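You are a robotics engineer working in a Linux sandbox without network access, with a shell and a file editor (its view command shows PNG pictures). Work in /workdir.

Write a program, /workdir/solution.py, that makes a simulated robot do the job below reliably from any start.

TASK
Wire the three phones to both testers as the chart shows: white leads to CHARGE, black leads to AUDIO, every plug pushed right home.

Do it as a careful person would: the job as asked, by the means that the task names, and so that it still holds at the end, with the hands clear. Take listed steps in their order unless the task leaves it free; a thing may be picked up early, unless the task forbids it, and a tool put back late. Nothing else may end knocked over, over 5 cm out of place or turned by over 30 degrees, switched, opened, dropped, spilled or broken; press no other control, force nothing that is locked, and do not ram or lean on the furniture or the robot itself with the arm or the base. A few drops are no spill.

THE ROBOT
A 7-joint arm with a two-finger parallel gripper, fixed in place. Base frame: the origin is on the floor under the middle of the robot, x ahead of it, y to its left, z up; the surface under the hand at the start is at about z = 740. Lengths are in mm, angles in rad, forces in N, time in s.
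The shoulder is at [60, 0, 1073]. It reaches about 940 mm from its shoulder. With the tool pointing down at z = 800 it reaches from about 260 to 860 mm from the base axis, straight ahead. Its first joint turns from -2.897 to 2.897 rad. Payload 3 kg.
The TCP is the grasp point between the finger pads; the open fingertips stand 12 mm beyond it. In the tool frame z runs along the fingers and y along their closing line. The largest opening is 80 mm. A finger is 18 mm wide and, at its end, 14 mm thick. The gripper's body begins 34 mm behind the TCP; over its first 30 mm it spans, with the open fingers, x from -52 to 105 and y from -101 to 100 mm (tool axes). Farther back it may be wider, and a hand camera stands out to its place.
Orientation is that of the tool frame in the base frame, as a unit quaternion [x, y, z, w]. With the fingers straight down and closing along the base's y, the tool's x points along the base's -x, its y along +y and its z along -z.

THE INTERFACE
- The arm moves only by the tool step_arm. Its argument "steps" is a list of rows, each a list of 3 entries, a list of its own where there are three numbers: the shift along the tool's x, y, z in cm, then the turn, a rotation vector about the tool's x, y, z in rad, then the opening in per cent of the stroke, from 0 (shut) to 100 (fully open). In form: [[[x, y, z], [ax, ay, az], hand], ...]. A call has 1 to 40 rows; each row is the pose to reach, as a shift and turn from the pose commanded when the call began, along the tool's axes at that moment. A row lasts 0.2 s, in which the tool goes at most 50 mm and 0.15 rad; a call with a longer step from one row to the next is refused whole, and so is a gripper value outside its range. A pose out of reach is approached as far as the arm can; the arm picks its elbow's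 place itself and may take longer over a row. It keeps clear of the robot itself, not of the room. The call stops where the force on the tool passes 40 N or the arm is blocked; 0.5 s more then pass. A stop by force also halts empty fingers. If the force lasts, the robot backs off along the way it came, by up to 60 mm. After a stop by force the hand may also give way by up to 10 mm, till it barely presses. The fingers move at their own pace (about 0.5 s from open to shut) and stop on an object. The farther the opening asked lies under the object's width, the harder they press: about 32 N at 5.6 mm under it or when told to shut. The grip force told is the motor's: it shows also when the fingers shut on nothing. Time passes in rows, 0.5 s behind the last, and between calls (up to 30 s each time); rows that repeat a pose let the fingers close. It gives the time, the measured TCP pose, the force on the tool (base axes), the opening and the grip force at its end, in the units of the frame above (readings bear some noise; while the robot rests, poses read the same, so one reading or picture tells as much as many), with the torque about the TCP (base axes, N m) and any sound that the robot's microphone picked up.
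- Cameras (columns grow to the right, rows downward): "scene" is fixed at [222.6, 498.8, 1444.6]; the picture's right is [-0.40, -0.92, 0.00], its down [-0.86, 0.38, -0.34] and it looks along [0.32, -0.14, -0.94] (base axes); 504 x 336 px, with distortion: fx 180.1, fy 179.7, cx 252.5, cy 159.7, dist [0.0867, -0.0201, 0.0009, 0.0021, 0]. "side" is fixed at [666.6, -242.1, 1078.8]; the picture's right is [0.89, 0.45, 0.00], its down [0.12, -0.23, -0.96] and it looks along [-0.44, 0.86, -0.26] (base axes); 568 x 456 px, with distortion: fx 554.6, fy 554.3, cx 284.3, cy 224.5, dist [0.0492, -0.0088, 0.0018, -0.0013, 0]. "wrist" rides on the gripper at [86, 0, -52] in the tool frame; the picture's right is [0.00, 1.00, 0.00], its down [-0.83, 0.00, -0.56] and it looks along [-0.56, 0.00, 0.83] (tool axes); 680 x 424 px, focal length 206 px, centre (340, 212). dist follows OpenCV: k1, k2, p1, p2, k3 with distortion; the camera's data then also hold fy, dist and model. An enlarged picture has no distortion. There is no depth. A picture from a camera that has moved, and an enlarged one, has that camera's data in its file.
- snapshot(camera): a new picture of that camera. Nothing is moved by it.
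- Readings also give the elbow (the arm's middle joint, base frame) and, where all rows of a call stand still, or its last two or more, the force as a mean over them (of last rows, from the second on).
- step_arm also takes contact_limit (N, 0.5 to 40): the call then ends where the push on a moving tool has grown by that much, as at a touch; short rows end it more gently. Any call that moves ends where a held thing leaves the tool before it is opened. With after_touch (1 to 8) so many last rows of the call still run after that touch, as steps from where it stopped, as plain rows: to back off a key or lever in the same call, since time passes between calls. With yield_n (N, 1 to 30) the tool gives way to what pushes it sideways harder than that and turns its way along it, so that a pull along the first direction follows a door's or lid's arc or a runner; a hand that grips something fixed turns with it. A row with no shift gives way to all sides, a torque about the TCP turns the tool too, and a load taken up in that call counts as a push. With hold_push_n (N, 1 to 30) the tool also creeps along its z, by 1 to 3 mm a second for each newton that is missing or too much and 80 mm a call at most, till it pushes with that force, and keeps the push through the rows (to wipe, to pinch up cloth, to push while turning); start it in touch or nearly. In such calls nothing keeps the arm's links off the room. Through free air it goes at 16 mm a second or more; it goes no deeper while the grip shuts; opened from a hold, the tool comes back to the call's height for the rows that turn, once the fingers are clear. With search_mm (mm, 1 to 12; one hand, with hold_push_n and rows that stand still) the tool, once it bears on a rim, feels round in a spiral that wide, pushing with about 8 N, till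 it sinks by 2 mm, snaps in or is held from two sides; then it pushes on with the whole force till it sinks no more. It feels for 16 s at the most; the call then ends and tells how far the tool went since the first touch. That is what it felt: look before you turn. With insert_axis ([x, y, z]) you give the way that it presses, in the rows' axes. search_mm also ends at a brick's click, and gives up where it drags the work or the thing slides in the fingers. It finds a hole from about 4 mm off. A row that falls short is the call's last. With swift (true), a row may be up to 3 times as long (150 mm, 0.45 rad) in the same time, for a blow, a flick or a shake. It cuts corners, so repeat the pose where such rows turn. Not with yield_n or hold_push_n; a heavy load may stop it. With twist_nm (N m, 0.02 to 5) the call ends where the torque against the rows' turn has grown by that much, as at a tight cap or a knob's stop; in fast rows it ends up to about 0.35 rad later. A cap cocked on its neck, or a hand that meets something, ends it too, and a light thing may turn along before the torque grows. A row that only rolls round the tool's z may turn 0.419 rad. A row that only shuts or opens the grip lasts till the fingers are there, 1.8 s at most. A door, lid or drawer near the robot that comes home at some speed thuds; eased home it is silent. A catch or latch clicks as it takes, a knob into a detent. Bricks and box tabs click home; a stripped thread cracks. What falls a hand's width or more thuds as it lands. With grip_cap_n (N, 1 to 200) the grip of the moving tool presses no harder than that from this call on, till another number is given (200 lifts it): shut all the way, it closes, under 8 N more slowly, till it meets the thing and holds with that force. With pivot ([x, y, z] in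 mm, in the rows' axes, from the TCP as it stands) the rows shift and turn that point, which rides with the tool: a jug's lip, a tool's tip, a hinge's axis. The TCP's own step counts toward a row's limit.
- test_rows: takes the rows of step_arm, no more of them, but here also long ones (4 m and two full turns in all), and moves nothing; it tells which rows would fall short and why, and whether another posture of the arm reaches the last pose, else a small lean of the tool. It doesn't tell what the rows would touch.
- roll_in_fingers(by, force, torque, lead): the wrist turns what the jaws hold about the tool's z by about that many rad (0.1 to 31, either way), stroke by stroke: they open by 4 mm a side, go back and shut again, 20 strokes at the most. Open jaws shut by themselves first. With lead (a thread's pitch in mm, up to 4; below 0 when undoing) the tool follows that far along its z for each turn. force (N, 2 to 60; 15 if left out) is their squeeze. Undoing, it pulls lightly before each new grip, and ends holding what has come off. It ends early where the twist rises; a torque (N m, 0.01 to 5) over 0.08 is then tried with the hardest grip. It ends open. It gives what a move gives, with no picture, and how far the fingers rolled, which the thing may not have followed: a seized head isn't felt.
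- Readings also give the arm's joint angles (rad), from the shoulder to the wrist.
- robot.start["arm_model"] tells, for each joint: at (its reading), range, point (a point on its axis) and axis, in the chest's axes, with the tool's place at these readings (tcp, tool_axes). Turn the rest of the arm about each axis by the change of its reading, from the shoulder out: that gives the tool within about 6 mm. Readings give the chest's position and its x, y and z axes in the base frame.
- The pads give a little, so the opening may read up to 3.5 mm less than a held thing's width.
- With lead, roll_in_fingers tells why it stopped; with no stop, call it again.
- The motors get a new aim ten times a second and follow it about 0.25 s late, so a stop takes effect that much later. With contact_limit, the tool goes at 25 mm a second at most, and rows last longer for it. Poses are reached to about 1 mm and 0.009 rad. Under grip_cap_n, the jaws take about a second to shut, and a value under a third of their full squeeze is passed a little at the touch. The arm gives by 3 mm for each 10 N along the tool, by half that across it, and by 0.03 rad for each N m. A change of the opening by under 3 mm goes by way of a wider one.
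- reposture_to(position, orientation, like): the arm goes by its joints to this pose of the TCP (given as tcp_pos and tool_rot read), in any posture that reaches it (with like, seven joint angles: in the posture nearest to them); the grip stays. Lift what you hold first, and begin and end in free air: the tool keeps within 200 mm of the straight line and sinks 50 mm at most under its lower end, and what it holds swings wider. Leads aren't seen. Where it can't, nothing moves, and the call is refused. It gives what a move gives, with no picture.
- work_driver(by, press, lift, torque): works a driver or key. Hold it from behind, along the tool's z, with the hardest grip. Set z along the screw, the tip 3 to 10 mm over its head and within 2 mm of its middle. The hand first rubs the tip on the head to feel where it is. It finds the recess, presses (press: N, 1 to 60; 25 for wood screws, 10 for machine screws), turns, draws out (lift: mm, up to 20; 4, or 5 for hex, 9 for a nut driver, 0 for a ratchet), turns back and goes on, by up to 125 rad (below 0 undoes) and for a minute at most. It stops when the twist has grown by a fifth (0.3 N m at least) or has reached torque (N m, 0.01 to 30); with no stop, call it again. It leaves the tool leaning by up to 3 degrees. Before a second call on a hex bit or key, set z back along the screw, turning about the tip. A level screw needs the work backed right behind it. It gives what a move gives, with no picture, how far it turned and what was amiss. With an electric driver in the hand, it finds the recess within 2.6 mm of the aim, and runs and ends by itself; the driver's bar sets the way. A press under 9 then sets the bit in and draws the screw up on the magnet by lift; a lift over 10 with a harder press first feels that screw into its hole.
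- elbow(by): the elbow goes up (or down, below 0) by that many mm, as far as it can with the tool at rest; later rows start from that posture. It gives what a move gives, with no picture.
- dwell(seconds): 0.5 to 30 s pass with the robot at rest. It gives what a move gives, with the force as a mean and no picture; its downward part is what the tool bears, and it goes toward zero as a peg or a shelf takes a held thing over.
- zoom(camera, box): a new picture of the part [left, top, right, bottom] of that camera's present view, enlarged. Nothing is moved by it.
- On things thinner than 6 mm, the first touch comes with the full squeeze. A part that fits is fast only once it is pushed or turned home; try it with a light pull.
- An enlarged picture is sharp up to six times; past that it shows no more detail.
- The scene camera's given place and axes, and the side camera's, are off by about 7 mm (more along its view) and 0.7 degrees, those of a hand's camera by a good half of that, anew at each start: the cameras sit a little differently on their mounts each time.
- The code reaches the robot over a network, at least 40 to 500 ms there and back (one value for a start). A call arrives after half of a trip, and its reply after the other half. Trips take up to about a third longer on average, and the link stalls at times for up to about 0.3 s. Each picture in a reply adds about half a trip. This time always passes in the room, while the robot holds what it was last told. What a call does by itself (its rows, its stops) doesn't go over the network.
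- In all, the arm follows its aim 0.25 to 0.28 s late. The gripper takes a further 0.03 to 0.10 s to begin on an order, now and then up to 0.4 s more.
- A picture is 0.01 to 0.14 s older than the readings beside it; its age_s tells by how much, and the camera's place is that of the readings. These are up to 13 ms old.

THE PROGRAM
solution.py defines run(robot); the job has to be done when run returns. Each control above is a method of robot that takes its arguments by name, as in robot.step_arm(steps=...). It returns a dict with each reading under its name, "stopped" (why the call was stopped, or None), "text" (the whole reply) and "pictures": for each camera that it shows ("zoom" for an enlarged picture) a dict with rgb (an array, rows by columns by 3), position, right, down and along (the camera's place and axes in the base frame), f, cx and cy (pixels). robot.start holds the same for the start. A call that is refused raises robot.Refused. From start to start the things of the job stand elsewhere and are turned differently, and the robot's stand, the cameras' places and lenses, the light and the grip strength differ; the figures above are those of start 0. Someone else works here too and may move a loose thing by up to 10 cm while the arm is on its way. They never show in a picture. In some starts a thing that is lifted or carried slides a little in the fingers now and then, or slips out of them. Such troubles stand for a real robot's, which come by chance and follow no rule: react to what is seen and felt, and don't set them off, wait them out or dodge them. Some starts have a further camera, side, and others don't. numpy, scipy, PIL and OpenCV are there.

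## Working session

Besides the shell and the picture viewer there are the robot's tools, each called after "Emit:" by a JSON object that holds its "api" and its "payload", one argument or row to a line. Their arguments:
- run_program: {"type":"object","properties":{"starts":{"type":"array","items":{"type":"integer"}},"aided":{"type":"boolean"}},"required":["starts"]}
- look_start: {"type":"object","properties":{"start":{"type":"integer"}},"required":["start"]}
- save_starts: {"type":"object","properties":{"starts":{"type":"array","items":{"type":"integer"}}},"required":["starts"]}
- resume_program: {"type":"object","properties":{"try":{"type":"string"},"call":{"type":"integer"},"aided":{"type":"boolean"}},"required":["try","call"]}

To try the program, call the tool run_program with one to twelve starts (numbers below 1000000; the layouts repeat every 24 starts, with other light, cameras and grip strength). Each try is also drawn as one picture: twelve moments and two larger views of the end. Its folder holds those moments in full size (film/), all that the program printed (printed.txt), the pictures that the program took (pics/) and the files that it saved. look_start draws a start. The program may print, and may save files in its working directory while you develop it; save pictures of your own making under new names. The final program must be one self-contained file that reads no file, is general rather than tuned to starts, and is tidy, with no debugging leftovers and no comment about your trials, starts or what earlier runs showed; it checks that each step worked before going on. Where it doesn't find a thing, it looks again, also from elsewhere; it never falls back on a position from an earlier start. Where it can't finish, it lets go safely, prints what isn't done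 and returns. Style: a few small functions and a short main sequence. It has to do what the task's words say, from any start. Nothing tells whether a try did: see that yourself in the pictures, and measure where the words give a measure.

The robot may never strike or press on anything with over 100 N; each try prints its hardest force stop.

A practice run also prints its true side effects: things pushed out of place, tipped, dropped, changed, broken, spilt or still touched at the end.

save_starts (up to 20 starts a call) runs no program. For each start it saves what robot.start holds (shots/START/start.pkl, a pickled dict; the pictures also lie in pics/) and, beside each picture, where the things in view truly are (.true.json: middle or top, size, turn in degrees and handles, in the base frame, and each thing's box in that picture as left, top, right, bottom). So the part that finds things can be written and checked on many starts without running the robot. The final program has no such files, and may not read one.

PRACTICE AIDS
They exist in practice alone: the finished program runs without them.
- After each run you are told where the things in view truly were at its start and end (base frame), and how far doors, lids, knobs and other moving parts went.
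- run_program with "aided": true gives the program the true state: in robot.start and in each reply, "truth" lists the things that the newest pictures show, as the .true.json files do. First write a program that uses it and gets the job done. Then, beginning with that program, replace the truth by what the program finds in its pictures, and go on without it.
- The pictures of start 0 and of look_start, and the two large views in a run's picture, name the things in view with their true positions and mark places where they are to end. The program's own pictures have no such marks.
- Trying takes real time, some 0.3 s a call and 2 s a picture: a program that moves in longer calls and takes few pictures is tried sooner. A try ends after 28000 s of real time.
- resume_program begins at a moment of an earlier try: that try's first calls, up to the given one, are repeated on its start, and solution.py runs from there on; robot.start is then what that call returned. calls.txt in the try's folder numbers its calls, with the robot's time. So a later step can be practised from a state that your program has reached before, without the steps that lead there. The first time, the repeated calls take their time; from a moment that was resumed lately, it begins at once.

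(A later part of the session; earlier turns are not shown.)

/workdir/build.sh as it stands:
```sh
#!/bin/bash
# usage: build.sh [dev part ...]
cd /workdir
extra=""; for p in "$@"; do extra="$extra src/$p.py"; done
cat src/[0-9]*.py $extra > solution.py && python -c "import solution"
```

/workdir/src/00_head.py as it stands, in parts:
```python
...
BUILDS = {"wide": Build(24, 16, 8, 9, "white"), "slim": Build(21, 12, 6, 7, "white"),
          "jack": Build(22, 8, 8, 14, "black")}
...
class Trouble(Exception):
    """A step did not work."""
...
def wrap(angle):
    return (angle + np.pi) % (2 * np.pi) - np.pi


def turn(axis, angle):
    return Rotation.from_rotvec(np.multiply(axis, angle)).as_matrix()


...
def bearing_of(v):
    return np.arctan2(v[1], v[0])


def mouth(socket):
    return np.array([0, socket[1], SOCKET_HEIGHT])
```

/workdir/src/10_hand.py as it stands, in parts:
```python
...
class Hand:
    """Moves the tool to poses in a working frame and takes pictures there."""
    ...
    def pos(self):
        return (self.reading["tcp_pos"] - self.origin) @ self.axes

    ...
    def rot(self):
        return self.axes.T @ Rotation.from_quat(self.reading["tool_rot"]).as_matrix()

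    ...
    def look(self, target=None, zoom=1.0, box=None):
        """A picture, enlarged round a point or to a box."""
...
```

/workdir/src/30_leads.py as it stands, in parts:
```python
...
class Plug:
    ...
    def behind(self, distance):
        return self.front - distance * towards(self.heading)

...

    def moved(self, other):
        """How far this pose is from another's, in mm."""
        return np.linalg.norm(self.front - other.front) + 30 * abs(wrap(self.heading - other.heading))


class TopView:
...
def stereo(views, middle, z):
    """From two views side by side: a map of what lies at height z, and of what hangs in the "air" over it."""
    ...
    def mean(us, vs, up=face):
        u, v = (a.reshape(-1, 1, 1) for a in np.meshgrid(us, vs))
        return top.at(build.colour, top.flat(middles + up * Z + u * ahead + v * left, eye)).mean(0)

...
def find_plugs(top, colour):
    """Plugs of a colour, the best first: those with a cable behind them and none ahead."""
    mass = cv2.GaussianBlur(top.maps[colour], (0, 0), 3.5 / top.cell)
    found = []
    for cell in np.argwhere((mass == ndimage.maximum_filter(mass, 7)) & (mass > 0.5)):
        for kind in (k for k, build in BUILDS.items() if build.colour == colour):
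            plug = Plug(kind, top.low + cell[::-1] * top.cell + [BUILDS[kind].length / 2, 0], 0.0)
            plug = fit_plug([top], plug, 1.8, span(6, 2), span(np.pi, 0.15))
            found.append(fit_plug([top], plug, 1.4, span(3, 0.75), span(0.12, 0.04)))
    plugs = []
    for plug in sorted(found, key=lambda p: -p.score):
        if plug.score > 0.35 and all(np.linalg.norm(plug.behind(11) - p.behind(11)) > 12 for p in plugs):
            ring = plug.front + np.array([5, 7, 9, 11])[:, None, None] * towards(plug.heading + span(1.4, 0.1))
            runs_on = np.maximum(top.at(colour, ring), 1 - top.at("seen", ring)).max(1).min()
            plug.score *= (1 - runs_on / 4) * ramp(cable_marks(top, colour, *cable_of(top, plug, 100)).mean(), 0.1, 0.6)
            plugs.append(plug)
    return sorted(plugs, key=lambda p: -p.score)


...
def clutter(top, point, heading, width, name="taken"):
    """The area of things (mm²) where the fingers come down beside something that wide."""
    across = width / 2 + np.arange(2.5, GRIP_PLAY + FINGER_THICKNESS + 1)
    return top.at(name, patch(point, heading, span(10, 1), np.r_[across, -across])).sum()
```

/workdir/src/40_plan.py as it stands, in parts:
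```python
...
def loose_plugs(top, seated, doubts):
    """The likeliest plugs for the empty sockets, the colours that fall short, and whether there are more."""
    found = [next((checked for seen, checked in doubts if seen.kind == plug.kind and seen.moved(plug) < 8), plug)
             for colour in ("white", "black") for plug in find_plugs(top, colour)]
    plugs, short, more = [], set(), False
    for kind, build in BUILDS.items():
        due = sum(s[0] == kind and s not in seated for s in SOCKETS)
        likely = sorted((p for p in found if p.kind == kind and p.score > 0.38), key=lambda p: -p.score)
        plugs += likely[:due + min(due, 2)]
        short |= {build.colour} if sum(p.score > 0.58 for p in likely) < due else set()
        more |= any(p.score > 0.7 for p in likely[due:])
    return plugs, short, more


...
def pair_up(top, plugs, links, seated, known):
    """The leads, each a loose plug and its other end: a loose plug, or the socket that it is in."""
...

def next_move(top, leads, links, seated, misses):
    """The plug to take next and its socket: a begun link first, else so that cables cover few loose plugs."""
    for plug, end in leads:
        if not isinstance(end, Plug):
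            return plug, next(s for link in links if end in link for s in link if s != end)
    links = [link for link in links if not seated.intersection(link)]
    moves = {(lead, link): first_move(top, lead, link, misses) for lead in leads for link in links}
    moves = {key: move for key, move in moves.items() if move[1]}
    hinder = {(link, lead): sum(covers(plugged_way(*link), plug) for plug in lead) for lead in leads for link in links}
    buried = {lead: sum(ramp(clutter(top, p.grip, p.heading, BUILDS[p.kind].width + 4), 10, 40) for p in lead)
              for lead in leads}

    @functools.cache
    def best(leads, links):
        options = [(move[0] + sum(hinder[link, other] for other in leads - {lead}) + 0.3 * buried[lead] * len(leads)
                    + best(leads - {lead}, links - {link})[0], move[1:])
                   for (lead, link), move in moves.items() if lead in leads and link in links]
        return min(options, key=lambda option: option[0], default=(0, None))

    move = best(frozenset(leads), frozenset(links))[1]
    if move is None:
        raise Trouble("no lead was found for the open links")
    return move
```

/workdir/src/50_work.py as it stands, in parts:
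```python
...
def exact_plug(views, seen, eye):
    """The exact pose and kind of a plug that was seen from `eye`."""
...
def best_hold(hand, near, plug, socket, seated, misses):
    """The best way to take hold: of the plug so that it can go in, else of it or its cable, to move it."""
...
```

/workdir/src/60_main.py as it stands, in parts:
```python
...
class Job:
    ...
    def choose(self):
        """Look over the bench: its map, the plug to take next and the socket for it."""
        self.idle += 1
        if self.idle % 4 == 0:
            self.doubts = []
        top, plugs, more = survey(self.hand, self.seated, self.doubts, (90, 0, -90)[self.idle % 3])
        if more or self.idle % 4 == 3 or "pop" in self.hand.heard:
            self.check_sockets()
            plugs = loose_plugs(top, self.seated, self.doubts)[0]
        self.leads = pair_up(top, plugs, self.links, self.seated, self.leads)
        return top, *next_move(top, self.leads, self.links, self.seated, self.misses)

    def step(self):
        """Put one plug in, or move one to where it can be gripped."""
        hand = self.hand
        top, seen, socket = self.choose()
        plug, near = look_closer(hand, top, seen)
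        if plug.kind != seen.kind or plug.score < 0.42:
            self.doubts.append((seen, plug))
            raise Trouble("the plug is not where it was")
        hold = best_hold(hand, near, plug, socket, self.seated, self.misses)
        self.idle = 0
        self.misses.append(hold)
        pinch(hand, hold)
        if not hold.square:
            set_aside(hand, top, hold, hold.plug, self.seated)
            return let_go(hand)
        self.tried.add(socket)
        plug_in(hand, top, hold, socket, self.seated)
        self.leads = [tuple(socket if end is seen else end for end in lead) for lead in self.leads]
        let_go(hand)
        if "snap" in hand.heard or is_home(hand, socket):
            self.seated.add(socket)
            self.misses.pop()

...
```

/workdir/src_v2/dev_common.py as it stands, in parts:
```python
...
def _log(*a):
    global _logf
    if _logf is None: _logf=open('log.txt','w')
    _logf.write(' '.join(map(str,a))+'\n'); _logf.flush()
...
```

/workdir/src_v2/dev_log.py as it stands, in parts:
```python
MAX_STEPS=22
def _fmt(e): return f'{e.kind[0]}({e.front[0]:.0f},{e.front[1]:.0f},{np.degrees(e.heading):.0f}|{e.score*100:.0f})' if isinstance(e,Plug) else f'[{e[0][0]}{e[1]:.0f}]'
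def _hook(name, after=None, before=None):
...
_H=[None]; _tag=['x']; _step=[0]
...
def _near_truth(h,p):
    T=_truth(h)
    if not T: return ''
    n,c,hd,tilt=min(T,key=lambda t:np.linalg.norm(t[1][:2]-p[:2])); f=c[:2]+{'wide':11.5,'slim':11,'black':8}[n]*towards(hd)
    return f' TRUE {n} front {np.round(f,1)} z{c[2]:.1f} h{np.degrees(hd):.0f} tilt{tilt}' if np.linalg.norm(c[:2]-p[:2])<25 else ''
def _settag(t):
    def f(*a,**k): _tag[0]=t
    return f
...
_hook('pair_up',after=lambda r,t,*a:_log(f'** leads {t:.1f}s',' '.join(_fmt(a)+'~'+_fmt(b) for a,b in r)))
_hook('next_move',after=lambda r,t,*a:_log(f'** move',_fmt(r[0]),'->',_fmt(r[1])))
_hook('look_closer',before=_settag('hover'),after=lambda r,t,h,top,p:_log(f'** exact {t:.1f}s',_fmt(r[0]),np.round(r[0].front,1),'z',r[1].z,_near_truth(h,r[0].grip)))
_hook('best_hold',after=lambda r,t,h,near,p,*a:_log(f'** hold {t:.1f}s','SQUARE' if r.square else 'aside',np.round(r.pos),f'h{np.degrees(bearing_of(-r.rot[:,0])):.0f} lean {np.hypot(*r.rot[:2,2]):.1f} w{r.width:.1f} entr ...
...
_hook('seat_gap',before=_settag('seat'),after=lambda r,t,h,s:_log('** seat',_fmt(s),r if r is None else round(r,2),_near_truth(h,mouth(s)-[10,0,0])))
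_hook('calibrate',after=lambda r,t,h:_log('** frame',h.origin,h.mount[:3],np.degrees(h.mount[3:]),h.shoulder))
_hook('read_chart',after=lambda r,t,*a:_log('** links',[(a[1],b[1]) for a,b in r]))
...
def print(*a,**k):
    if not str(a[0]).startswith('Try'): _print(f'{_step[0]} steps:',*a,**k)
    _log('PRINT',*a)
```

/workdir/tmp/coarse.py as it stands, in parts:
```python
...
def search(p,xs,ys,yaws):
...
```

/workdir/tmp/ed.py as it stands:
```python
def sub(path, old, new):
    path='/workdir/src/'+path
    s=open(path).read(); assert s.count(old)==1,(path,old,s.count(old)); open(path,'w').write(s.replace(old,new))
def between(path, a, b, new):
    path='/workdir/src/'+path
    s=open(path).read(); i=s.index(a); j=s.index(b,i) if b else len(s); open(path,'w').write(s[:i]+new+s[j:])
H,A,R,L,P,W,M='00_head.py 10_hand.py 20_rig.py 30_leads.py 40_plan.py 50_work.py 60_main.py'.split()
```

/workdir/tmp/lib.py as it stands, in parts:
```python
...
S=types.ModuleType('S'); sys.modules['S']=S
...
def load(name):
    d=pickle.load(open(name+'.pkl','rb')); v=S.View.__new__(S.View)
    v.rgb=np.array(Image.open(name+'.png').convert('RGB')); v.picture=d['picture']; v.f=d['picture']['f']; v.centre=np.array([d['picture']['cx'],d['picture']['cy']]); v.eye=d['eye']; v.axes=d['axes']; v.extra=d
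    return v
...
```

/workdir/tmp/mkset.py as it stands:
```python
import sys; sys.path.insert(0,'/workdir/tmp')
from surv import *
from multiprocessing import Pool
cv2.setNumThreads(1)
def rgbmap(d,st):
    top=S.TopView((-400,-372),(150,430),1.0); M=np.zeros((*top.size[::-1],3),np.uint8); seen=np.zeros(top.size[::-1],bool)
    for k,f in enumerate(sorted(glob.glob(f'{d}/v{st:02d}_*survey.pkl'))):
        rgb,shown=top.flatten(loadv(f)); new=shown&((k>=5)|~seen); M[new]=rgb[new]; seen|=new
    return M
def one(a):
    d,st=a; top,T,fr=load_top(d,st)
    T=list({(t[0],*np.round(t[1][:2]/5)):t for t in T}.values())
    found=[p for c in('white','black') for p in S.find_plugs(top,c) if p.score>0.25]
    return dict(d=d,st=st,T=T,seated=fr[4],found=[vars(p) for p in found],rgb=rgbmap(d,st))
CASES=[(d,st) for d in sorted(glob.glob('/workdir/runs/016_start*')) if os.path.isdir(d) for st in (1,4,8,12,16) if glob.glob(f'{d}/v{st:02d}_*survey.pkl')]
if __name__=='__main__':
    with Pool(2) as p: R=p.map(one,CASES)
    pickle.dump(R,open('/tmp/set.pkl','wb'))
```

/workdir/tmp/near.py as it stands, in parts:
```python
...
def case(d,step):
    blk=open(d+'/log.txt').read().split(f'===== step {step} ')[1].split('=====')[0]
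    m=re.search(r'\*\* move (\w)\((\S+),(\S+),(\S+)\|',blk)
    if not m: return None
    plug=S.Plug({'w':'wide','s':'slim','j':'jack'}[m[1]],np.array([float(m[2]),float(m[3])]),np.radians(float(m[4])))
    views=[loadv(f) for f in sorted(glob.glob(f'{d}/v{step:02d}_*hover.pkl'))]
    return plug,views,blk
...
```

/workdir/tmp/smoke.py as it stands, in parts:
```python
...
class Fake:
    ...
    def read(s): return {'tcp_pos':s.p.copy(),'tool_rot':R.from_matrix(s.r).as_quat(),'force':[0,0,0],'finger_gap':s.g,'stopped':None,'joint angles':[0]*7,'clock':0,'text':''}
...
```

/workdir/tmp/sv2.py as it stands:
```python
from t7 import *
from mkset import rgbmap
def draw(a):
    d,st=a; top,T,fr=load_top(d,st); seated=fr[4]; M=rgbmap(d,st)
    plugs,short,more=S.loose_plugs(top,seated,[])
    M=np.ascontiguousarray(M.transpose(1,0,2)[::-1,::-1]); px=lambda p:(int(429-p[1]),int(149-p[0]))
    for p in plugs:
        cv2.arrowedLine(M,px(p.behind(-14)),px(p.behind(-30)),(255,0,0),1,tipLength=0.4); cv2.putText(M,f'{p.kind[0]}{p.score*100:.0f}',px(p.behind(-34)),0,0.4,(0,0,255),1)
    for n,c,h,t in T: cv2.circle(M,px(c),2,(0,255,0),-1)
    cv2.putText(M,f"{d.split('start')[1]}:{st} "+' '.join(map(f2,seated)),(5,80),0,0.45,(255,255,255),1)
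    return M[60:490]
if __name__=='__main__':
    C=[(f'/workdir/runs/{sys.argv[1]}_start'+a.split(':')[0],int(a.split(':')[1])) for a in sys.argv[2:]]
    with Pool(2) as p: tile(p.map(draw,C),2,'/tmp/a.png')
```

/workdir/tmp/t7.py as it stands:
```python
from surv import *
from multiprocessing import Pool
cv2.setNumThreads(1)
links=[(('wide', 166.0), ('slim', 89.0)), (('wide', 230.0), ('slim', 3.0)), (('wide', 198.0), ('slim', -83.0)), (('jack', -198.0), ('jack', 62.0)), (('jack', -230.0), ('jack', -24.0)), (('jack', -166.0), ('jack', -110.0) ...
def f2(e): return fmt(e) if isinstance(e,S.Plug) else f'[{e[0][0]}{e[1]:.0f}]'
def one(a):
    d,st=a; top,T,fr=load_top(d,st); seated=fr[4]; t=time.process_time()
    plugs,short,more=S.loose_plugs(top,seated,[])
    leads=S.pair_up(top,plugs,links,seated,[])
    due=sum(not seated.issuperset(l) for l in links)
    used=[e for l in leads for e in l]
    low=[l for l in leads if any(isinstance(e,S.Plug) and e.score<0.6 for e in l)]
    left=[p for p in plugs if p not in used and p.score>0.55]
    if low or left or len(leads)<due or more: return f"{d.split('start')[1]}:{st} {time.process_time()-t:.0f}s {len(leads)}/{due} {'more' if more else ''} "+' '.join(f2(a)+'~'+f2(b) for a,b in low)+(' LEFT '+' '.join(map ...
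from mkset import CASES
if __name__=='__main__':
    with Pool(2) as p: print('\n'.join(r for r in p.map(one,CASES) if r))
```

View /tmp/a.png

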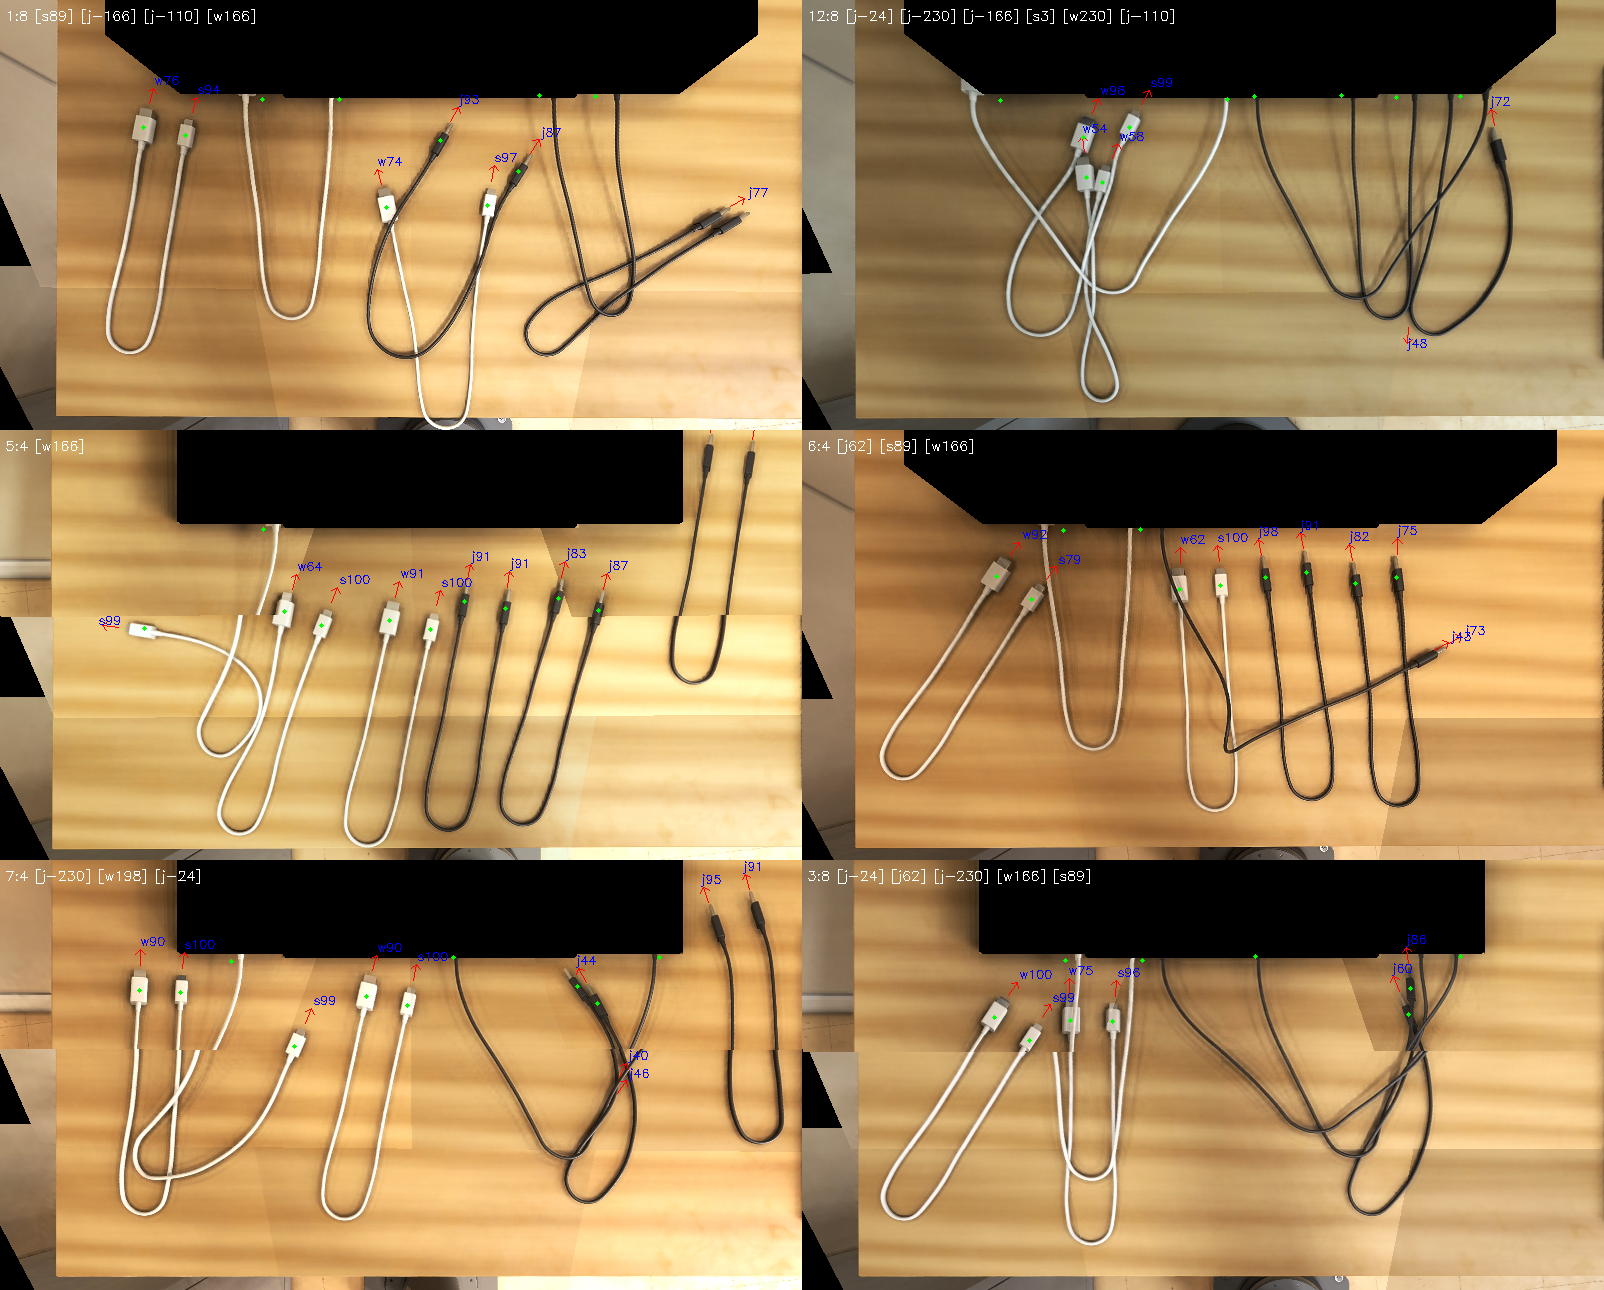

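```bash
cd /workdir/tmp && cat > e2.py <<'E'
from ed import *
sub(L,'''    def moved(self, other):''','''    def overlaps(self, other):
        along, across = turn(Z, -self.heading)[:2, :2] @ (other.behind(11) - self.behind(11))
        return abs(along) < 18 and abs(across) < 0.8 * BUILDS[self.kind].width

    def moved(self, other):''')
sub(L,'if plug.score > 0.35 and all(np.linalg.norm(plug.behind(11) - p.behind(11)) > 12 for p in plugs):','if plug.score > 0.33 and not any(p.overlaps(plug) for p in plugs):')
sub(P,'p.score > 0.38)','p.score > 0.27)')
sub(P,'''def next_move(top, leads, links, seated, misses):''','''def odd_move(plugs, links, seated):
    """For want of a whole lead: the likeliest plug and a socket of its kind, of a begun link if there is one."""
    sockets = [s for link in sorted(links, key=seated.isdisjoint) for s in link if s not in seated]
    for plug, socket in itertools.product(sorted(plugs, key=lambda p: -p.score), sockets):
        if plug.kind == socket[0]:
            return plug, socket
    raise Trouble("no plug was found for the empty sockets")


def next_move(top, leads, links, seated, misses):''')
sub(P,'''    move = best(frozenset(leads), frozenset(links))[1]
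    if move is None:
        raise Trouble("no lead was found for the open links")
    return move
''','''    return best(frozenset(leads), frozenset(links))[1]
''')
sub(M,'''        self.leads = pair_up(top, plugs, self.links, self.seated, self.leads)
        return top, *next_move(top, self.leads, self.links, self.seated, self.misses)
''','''        leads = pair_up(top, plugs, self.links, self.seated, self.leads)
        self.leads += leads
        move = next_move(top, leads, self.links, self.seated, self.misses)
        return top, *(move or odd_move(plugs, self.links, self.seated))
''')
sub(M,'''        if plug.kind != seen.kind or plug.score < 0.42:
            self.doubts.append((seen, plug))
''','''        real = plug.score > 0.45 - 0.025 * self.idle
        if plug.kind != seen.kind or not real:
            self.doubts.append((seen, replace(plug, score=plug.score * real)))
''')
E
python e2.py && cat near.py cases.py | head -70; cat steps.py
```

```text
import sys; sys.path.insert(0,'/workdir/tmp')
from lib import *
import re
def case(d,step):
    blk=open(d+'/log.txt').read().split(f'===== step {step} ')[1].split('=====')[0]
    m=re.search(r'\*\* move (\w)\((\S+),(\S+),(\S+)\|',blk)
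    if not m: return None
    plug=S.Plug({'w':'wide','s':'slim','j':'jack'}[m[1]],np.array([float(m[2]),float(m[3])]),np.radians(float(m[4])))
    views=[loadv(f) for f in sorted(glob.glob(f'{d}/v{step:02d}_*hover.pkl'))]
    return plug,views,blk
def rig(im): return np.ascontiguousarray(np.swapaxes(im,0,1)[::-1,::-1])
if __name__=='__main__':
    ims=[]
    for a in sys.argv[2:]:
        d,st=a.split(':'); d=glob.glob('/workdir/runs/'+d)[0]
        plug,views,blk=case(d,int(st)); mid=plug.behind(45)
        near=S.stereo(views,mid,3.5)
        c=lambda im: rig(im)[40:330,95:385]
        for v in views:
            t=S.TopView(mid-120,mid+120,0.5,3.5); ims.append(c(t.flatten(v)[0]))
        t.add(v); ims.append(c(np.uint8(255*np.dstack([t.maps['white'],t.maps['black'],1-t.maps['seen']]))))
        ims.append(c(np.uint8(255*np.dstack([near.maps['white'],near.maps['black'],near.maps['air']]))))
        cv2.putText(ims[-1],a,(3,15),0,0.5,(255,255,255),1)
    tile(ims,4,sys.argv[1],1.0)
import sys; sys.path.insert(0,'/workdir/tmp')
from lib import *
from near import case, rig
OFF={'wide':11.5,'slim':11,'black':8}
def truth_near(T,p):
    if not T: return None
    n,c,hd,tilt=min(T,key=lambda t:np.linalg.norm(t[1][:2]-p))
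    if np.linalg.norm(c[:2]-p)>25: return None
    return ({'black':'jack'}.get(n,n),c[:2]+OFF[n]*S.towards(hd),hd,c[2],tilt)
def all_cases(pat='016_start*'):
    out=[]
    for d in sorted(glob.glob('/workdir/runs/'+pat)):
        for f in sorted(glob.glob(d+'/f*.pkl')):
            if not os.path.basename(f)[1:3].isdigit(): continue
            st=int(os.path.basename(f)[1:3]); c=case(d,st)
            if not c or len(c[1])!=2: continue
            plug,views,blk=c
            T=(views[0].extra['truth'] or [])+(views[1].extra['truth'] or [])
            out.append((f'{d.split("/")[-1]}:{st}',plug,views,truth_near(T,plug.behind(10))))
    return out
if __name__=='__main__':
    C=all_cases(); print(len(C),sum(c[3] is not None for c in C))
    ims=[]
    for name,plug,views,t in C:
        if t and t[0]=='wide' and len(ims)<48 and int(name.split(':')[1])%2==0:
            for v in views:
                a,l=np.r_[S.towards(t[2]),0],np.r_[S.towards(t[2]+np.pi/2),0]
                im=v.sample(S.sheet(np.r_[t[1],t[3]],-l,-a,np.arange(-17,17,0.25),np.arange(-15,40,0.25)))
                for u in (0,24): cv2.line(im,(0,60+u*4),(12,60+u*4),(255,0,0),1)
                for w in (-8,8): cv2.line(im,(68+w*4,200),(68+w*4,219),(255,0,0),1)
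                cv2.putText(im,name[9:],(2,10),0,0.35,(255,0,255),1); ims.append(im)
    tile(ims,12,'/workdir/tmp/o.png')
import sys,re,glob
for a in sys.argv[1:]:
    d=glob.glob('/workdir/runs/'+a.split(':')[0])[0]; lo,hi=map(int,a.split(':')[1].split('-')) if ':' in a else (0,999)
    print('#####',d.split('/')[-1])
    for blk in open(d+'/log.txt').read().split('===== step ')[1:]:
        n=int(blk.split()[0]); out=[]
        if not lo<=n<=hi: continue
        seats=[]
        for l in blk.split('\n'):
            if l.startswith('** survey') and 'extra' in l: out.append('EXTRA')
            if l.startswith('** move'): out.append(l[8:].replace(' -> ','>'))
            if l.startswith('** exact'):
                m=re.search(r'\|(\d+)\).* z ([\d.]+)',l); out.append('x'+m[1]+('' if m[2]=='3.5' else '@z'+m[2]))
            if l.startswith('** hold'):
                m=re.search(r'(SQUARE|aside) \[(.*?)\] h(\S+) lean (\S+) w(\S+) entry \[(.*?)\] clutter (\d+)',l); e=[round(float(x)) for x in m[6].split()]
                out.append(('' if m[1]=='SQUARE' else f'ASIDE w{float(m[5]):.0f} ')+(f'e{e} ' if any(e) else '')+(f'c{m[7]}' if m[7]!='0' else ''))
            if l.startswith('** gripped False'): out.append('HIGH')
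            if l.startswith('!!') and (not out or l.split(': ')[1][:30] not in out[-1]): out.append('!'+l.split(': ')[1][:44])
            if l.startswith('** seat'):
                p=l.split(); 
                if p[3]=='None' or float(p[3])>0.8: out.append(p[2]+p[3])
                seats.append(1)
            if l.startswith('** push again'): out.append('PUSH')
            if 'search_' in l: out.append('SEARCH')
            if 'STOP' in l: out.append('STOP')
            if l.startswith('** pushed True'): out.append('in')
        print(n,' '.join(o for o in out if o), f'({len(seats)} seats)' if len(seats)>3 else '')
```

```bash
cd /workdir/tmp && cat > t8.py <<'E'
from cases import *
import re
from multiprocessing import Pool
cv2.setNumThreads(1)
class R:
    start={'tcp_pos':np.zeros(3),'tool_rot':[0,1,0,0],'finger_gap':80,'chest position':[0,0,0],'arm_model':{'point':[[0,0,0]]}}
def one(a):
    d,st=a; c=case(d,st)
    if not c or len(c[1])!=2: return
    seen,views,blk=c; fr=pickle.load(open(f'{d}/f{st:02d}.pkl','rb'))
    h=S.Hand(R()); h.shoulder=fr[3]
    m=re.search(r'-> \[(\w)(\S+)\]',blk); socket=next(s for s in S.SOCKETS if s[0][0]==m[1] and abs(s[1]-float(m[2]))<1)
    t=time.process_time()
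    plug=S.exact_plug(views,seen,np.array([-200,0,305.])); near=S.stereo(views,plug.behind(45),plug.z); t1=time.process_time()
    name=f"{d.split('start')[1]}:{st}"
    try: hold=S.best_hold(h,near,plug,socket,fr[4],[])
    except S.Trouble as e: return name,'X',f'{name} {plug.front} {plug.score:.2f} z{plug.z:.0f} {e}',0
    skew=S.wrap(hold.plug.heading-plug.heading)
    return name,('S' if hold.square else 'A'),f"{name} {plug.kind[0]}{plug.score:.2f} {np.round(plug.front)} h{np.degrees(plug.heading):.0f} z{plug.z:.0f} {'SQ' if hold.square else 'cable' if hold.gaps[0]<1 else 'plug'} sk{skew:.1f} e{hold.entry[:2]}",time.process_time()-t,skew,plug.score
if __name__=='__main__':
    C=[(d,st) for d in sorted(glob.glob('/workdir/runs/016_start*')) if os.path.isdir(d) for st in range(1,23) if os.path.exists(f'{d}/f{st:02d}.pkl')]
    with Pool(2) as p: Rr=[r for r in p.map(one,C) if r]
    print({k:sum(r[1]==k for r in Rr) for k in 'SAX'},'skewed',sum(r[1]=='S' and abs(r[4])>0.01 for r in Rr),'time',np.mean([r[3] for r in Rr]),max(r[3] for r in Rr))
    print('\n'.join(r[2] for r in Rr if r[1]=='X' or r[1]=='A' and r[5]>0.45))
E
time python t8.py
```

```text
{'S': 197, 'A': 35, 'X': 1} skewed 58 time 1.3751542991716743 2.3744713139999973
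1:14 j0.72 [-126. -286.] h-60 z8 cable sk0.0 e[20.  4.]
10:9 s1.00 [-108.  101.] h10 z4 cable sk0.0 e[-16.  12.]
11:15 w0.92 [-25. 186.] h-9 z3 cable sk0.0 e[-8. 20.]
11:16 w0.97 [  9. 329.] h18 z4 cable sk0.0 e[0. 0.]
11:17 w0.92 [-25. 186.] h-7 z3 cable sk0.0 e[-8. 20.]
11:18 w0.99 [ 10. 329.] h18 z3 cable sk-0.1 e[0. 0.]
11:19 w0.91 [-24. 185.] h-10 z2 cable sk0.0 e[-12.  24.]
11:20 w0.98 [  9. 328.] h18 z4 cable sk0.0 e[0. 0.]
11:21 w0.93 [-25. 186.] h-9 z4 cable sk0.0 e[-8. 20.]
11:22 w0.98 [ 11. 329.] h18 z3 cable sk-0.1 e[0. 0.]
12:13 w0.99 [-78. 146.] h9 z4 plug sk0.6 e[0. 4.]
12:14 w0.99 [ 13. 331.] h35 z4 cable sk-0.3 e[0. 0.]
12:15 s0.81 [-78. 229.] h29 z4 plug sk-0.6 e[4. 8.]
12:18 w1.00 [-61. 213.] h84 z6 cable sk-0.9 e[-8. 36.]
12:19 w1.00 [-62. 213.] h84 z6 cable sk-0.9 e[-8. 36.]
12:20 w1.00 [-61. 213.] h84 z6 cable sk-0.9 e[-8. 36.]
12:21 w1.00 [-61. 213.] h84 z5 cable sk-0.9 e[ 4. -4.]
12:22 w1.00 [-61. 213.] h85 z6 cable sk-0.8 e[-8. 24.]
2:11 s1.00 [-30. 235.] h-7 z3 cable sk0.0 e[0. 0.]
4:11 j0.75 [-71. -24.] h-18 z5 cable sk0.0 e[0. 0.]
4:20 s1.00 [-22. 271.] h18 z3 cable sk0.0 e[0. 0.]
4:21 s1.00 [-80. 250.] h91 z4 plug sk0.5 e[-4.  8.]
5:12 j0.98 [  67. -322.] h-9 z4 cable sk0.0 e[-12.   4.]
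5:20 [  39.14 -271.52] 0.45 z10 the plug cannot be reached
6:16 j0.47 [  14. -423.] h-6 z9 cable sk0.0 e[ 0. -8.]
7:10 j0.85 [ -30. -143.] h36 z6 cable sk-0.5 e[-4. 20.]
8:7 w0.93 [-104.   76.] h31 z3 cable sk0.1 e[-12.  -8.]
8:8 s1.00 [-105.   47.] h22 z2 cable sk0.0 e[  8. -20.]
8:10 s1.00 [-104.   46.] h23 z2 cable sk0.0 e[  8. -20.]
8:13 w0.95 [-104.   97.] h32 z4 cable sk0.0 e[0. 0.]
8:16 j0.67 [  22. -280.] h-14 z1 cable sk0.0 e[ -8. -20.]
9:14 w0.80 [-89.  74.] h26 z4 cable sk0.0 e[-4.  4.]
9:16 w0.99 [-82.  93.] h58 z3 cable sk0.0 e[0. 0.]
9:22 s0.89 [  2. 276.] h-11 z3 cable sk0.0 e[-28. -28.]
real	3m21.839s
user	5m9.355s
sys	0m19.296s
```

```bash
cd /workdir/tmp && python steps.py 016_start11:13-17 016_start8:7-10 && python sv2.py 016 11:15 11:16 8:8 12:18
```

```text
##### 016_start11
13 w(-36,182,-19|97)>[w166] x66 
14 EXTRA s(-95,17,-28|98)>[s-83] x63 in (7 seats)
15 w(-24,187,-8|93)>[w166] x66@z9.5 
16 w(11,330,18|86)>[w230] x84 
17 EXTRA w(-24,186,-8|80)>[w166] x61 (7 seats)
##### 016_start8
7 w(-104,74,29|92)>[w230] x89 c168 !the fingers came down on something 
8 s(-104,46,22|100)>[s3] x97 c121 !the fingers came down on something 
9 w(-104,75,31|92)>[w230] x85 c164 !the fingers came down on something 
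10 s(-104,46,22|100)>[s3] x98 ASIDE w3 c3 
```

View /tmp/a.png

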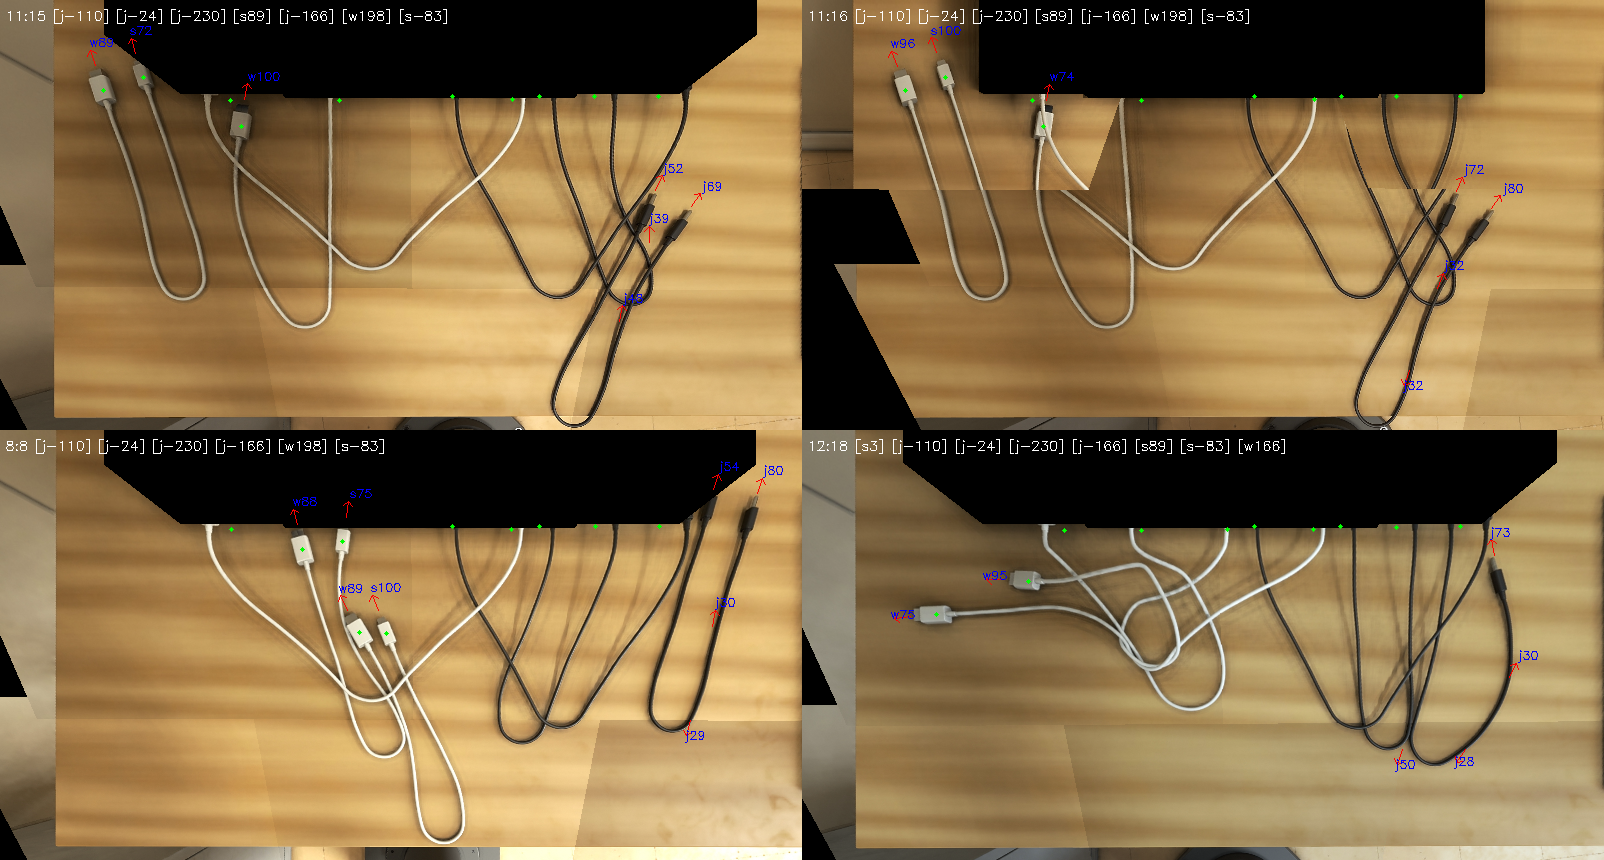

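```bash
cd /workdir/tmp && cat > e3.py <<'E'
from ed import *
D='dev_log.py'
between(D,"_hook('look_closer'","_hook('calibrate'",'''_hook('odd_move',after=lambda r,t,*a:_log(f'** move',_fmt(r[0]),'->',_fmt(r[1]),'ODD'))
_hook('look_closer',before=_settag('hover'),after=lambda r,t,h,top,p:_log(f'** exact {t:.1f}s',_fmt(r[0]),np.round(r[0].front,1),f'z {r[0].z:.1f} p {r[0].pitch:.2f}',_near_truth(h,r[0].grip)))
_hook('best_hold',after=lambda r,t,h,near,p,*a:_log(f'** hold {t:.1f}s','SQUARE' if r.square else 'cable' if r.gaps[0]<1 else 'plug',np.round(r.pos),f'h{np.degrees(bearing_of(-r.rot[:,0])):.0f} lean {np.hypot(*r.rot[:2,2]):.1f} skew {wrap(r.plug.heading-p.heading):.2f} w{r.width:.1f} entry',r.entry[:2],'clutter',round(float(clutter(near,r.pos[:2],bearing_of(-r.rot[:,0]),r.width,'other')))))
_hook('set_aside',before=lambda *a:_log('** set_aside',_fmt(a[3])),after=lambda r,t,h,*a:_log(f'** put down {t:.1f}s',np.round(h.pos)))
_hook('plug_in'); _hook('carry')
_hook('push_again',before=lambda h,s,g:_log('** push again',_fmt(s),round(g,1)))
def _pinched(r,t,h,hold):
    _tag[0]='grip'; h.look(h.pos+h.rot@[0,0,9],6); _log('** gripped gap',h.gap,'above',round(h.pos[2]-hold.pos[2],1),_near_truth(h,h.pos))
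_hook('pinch',after=_pinched)
def _pre(h,s,front):
    _tag[0]='held'; h.look(h.pos+h.rot@[0,0,9],6); _log('** ready:',_fmt(s),'front at',np.round(h.pos+h.rot@front-[0,s[1],35],1),_near_truth(h,h.pos))
_hook('insert',before=_pre,after=lambda r,t,h,s,front:_log('** pushed',r,'snap' in h.heard,np.round(h.pos+h.rot@front-[0,s[1],35],1)))
_hook('seat_gap',before=_settag('seat'))
_hook('gap_in_view',after=lambda r,t,v,s:_log('** seat',_fmt(s),r if r is None else round(r,2),_near_truth(_H[0],mouth(s)-[10,0,0])))
''')
sub(D,"after=lambda r,t,*a:_log(f'** move',_fmt(r[0]),'->',_fmt(r[1])))","after=lambda r,t,*a:r and _log(f'** move',_fmt(r[0]),'->',_fmt(r[1])))")
sub(D,'MAX_STEPS=22','MAX_STEPS=26')
E
python e3.py && cat > steps.py <<'E'
import sys,re,glob
for a in sys.argv[1:]:
  for d in sorted(glob.glob('/workdir/runs/'+a.split(':')[0]),key=lambda s:(len(s),s)):
    if not glob.glob(d+'/log.txt'): continue
    lo,hi=map(int,a.split(':')[1].split('-')) if ':' in a else (0,999)
    blks=open(d+'/log.txt').read().split('===== step ')[1:]
    print('#####',d.split('/')[-1],len(blks),'steps',[l for l in blks[-1].split('\n') if l.startswith('PRINT')][-1:] if blks else '')
    for blk in blks:
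        n=int(blk.split()[0]); out=[]; odd=False
        if not lo<=n<=hi: continue
        seats=[]
        for l in blk.split('\n'):
            k=len(out)
            if l.startswith('** survey') and 'extra' in l: out.append('EXTRA')
            if l.startswith('** seat'):
                p=l.split(); seats.append(1)
                if p[3]=='None' or float(p[3])>0.8: out.append(p[2]+p[3])
            if l.startswith('!!') and (not out or l.split(': ')[1][:30] not in out[-1]): out.append('!'+l.split(': ')[1][:36])
            if l.startswith('** push again'): out.append('PUSH')
            if 'search_' in l and 'TEXT' not in l: out.append('SEARCH')
            if 'STOP' in l: out.append('STOP')
            if 'TEXT' in l and ' pop' in l: out.append('POP')
            if 'TEXT' in l and 'thud' in l: out.append('THUD')
            if l.startswith('** pushed') and 'True True' not in l: out.append(l[3:22].split('[')[0])
            if 'ODD' in l or l.startswith('** hold') and 'SQUARE' not in l: odd=True
            odd|=len(out)>k
            if l.startswith('** move'): out.append(l[8:].replace(' -> ','>'))
            if l.startswith('** exact'):
                m=re.search(r'\|(\d+)\).* z ([\d.]+) p (\S+)',l); out.append('x'+m[1]+('' if float(m[2])<6.5 else '@z'+m[2])+('' if float(m[3])==0 else 'p'+m[3]))
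            if l.startswith('** hold'):
                m=re.search(r'(SQUARE|cable|plug) \[(.*?)\] h(\S+) lean (\S+) skew (\S+) w(\S+) entry \[(.*?)\] clutter (\d+)',l); e=[round(float(x)) for x in m[7].split()]
                out.append(('' if m[1]=='SQUARE' else m[1].upper()+' ')+(f'sk{m[5]} ' if float(m[5]) else '')+(f'e{e[0]},{e[1]} ' if any(e) else '')+(f'c{m[8]}' if m[8]!='0' else ''))
        if odd or ':' in a: print(n,' '.join(o for o in out if o), f'({len(seats)} seats)' if len(seats)>3 else '')
E
cd .. && ./build.sh dev_common dev_log && python tmp/smoke.py 1 4 2>&1 | tail -20; grep -v '^[0-9]' /tmp/smoke/log.txt | cut -c1-200 | head -40
```

```text
these sockets are still empty: [('wide', 230.0), ('wide', 198.0), ('wide', 166.0), ('slim', 89.0), ('slim', 3.0), ('slim', -83.0), ('jack', 62.0), ('jack', -24.0), ('jack', -110.0), ('jack', -166.0), ('jack', -198.0), ('jack', -230.0)]
===== step 1 call 0 seated  y 0
** survey 2.6s w(-94,67,-6|100) w(-83,145,-11|98) w(-88,291,26|90) s(-99,25,-6|100) s(-73,104,-6|100) s(-75,248,17|98) s(-285,171,-173|28) j(-55,-87,0|96) j(-71,-57,-2|92) j(-68,-15,-2|91) j(-56,-129,
** leads 3.3s w(-94,67,-6|100)~s(-99,25,-6|100) w(-83,145,-11|98)~s(-73,104,-6|100) w(-88,291,26|90)~s(-75,248,17|98) j(-55,-87,0|96)~j(-56,-129,0|91) j(-71,-57,-2|92)~j(-68,-15,-2|91) j(-116,-182,-9|
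** move w(-94,67,-6|100) -> [w230]
** exact 1.1s w(-94,67,-5|97) [-93.6  66.8] z 2.8 p -0.00 
** hold 0.4s SQUARE [-108.   68.   13.] h-5 lean 0.0 skew 0.00 w16.0 entry [0. 0.] clutter 0
** gripped gap 15.0 above 0.0 
** ready: [w230] front at [-15.  -0.   0.] 
   TEXT 
   TEXT 
** pushed True False [31. -0.  0.]
** seat [w230] None 
** seat [w230] None 
** seat [w230] None 
===== step 2 call 42 seated  y 0
** survey 2.7s w(-94,67,-6|100) w(-83,145,-11|98) w(-88,291,26|90) s(-99,25,-6|100) s(-73,104,-6|100) s(-75,248,17|98) s(-285,171,-173|28) j(-55,-87,0|96) j(-71,-57,-2|92) j(-68,-15,-2|91) j(-56,-129,
** leads 3.7s w(-94,67,-6|100)~s(-99,25,-6|100) w(-83,145,-11|98)~s(-73,104,-6|100) w(-88,291,26|90)~s(-75,248,17|98) j(-55,-87,0|96)~j(-56,-129,0|91) j(-71,-57,-2|92)~j(-68,-15,-2|91) j(-116,-182,-9|
** move s(-99,25,-6|100) -> [s3]
** exact 1.3s s(-98,25,-6|98) [-98.1  24.6] z 2.8 p 0.00 
** hold 0.3s SQUARE [-112.   26.   14.] h-6 lean 0.0 skew 0.00 w12.0 entry [0. 0.] clutter 0
** gripped gap 11.0 above 0.0 
** ready: [s3] front at [-13.   0.   0.] 
   TEXT 
   TEXT 
** pushed True False [31.  0.  0.]
** seat [s3] None 
** seat [s3] None 
** seat [s3] None 
===== step 3 call 84 seated  y 0
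** survey 2.8s w(-94,67,-6|100) w(-83,145,-11|98) w(-88,291,26|90) s(-99,25,-6|100) s(-73,104,-6|100) s(-75,248,17|98) s(-285,171,-173|28) j(-55,-87,0|96) j(-71,-57,-2|92) j(-68,-15,-2|91) j(-56,-129,
** leads 3.2s w(-94,67,-6|100)~s(-99,25,-6|100) w(-83,145,-11|98)~s(-73,104,-6|100) w(-88,291,26|90)~s(-75,248,17|98) j(-55,-87,0|96)~j(-56,-129,0|91) j(-71,-57,-2|92)~j(-68,-15,-2|91) j(-116,-182,-9|
** move w(-94,67,-6|100) -> [w230]
** exact 1.4s w(-94,67,-5|97) [-93.6  66.8] z 2.8 p -0.00 
** hold 0.3s SQUARE [-108.   68.   13.] h-5 lean 0.0 skew 0.00 w16.0 entry [0. 0.] clutter 0
** gripped gap 15.0 above 0.0 
** ready: [w230] front at [-15.  -0.   0.] 
   TEXT 
   TEXT 
** pushed True False [31. -0.  0.]
** seat [w230] None 
```

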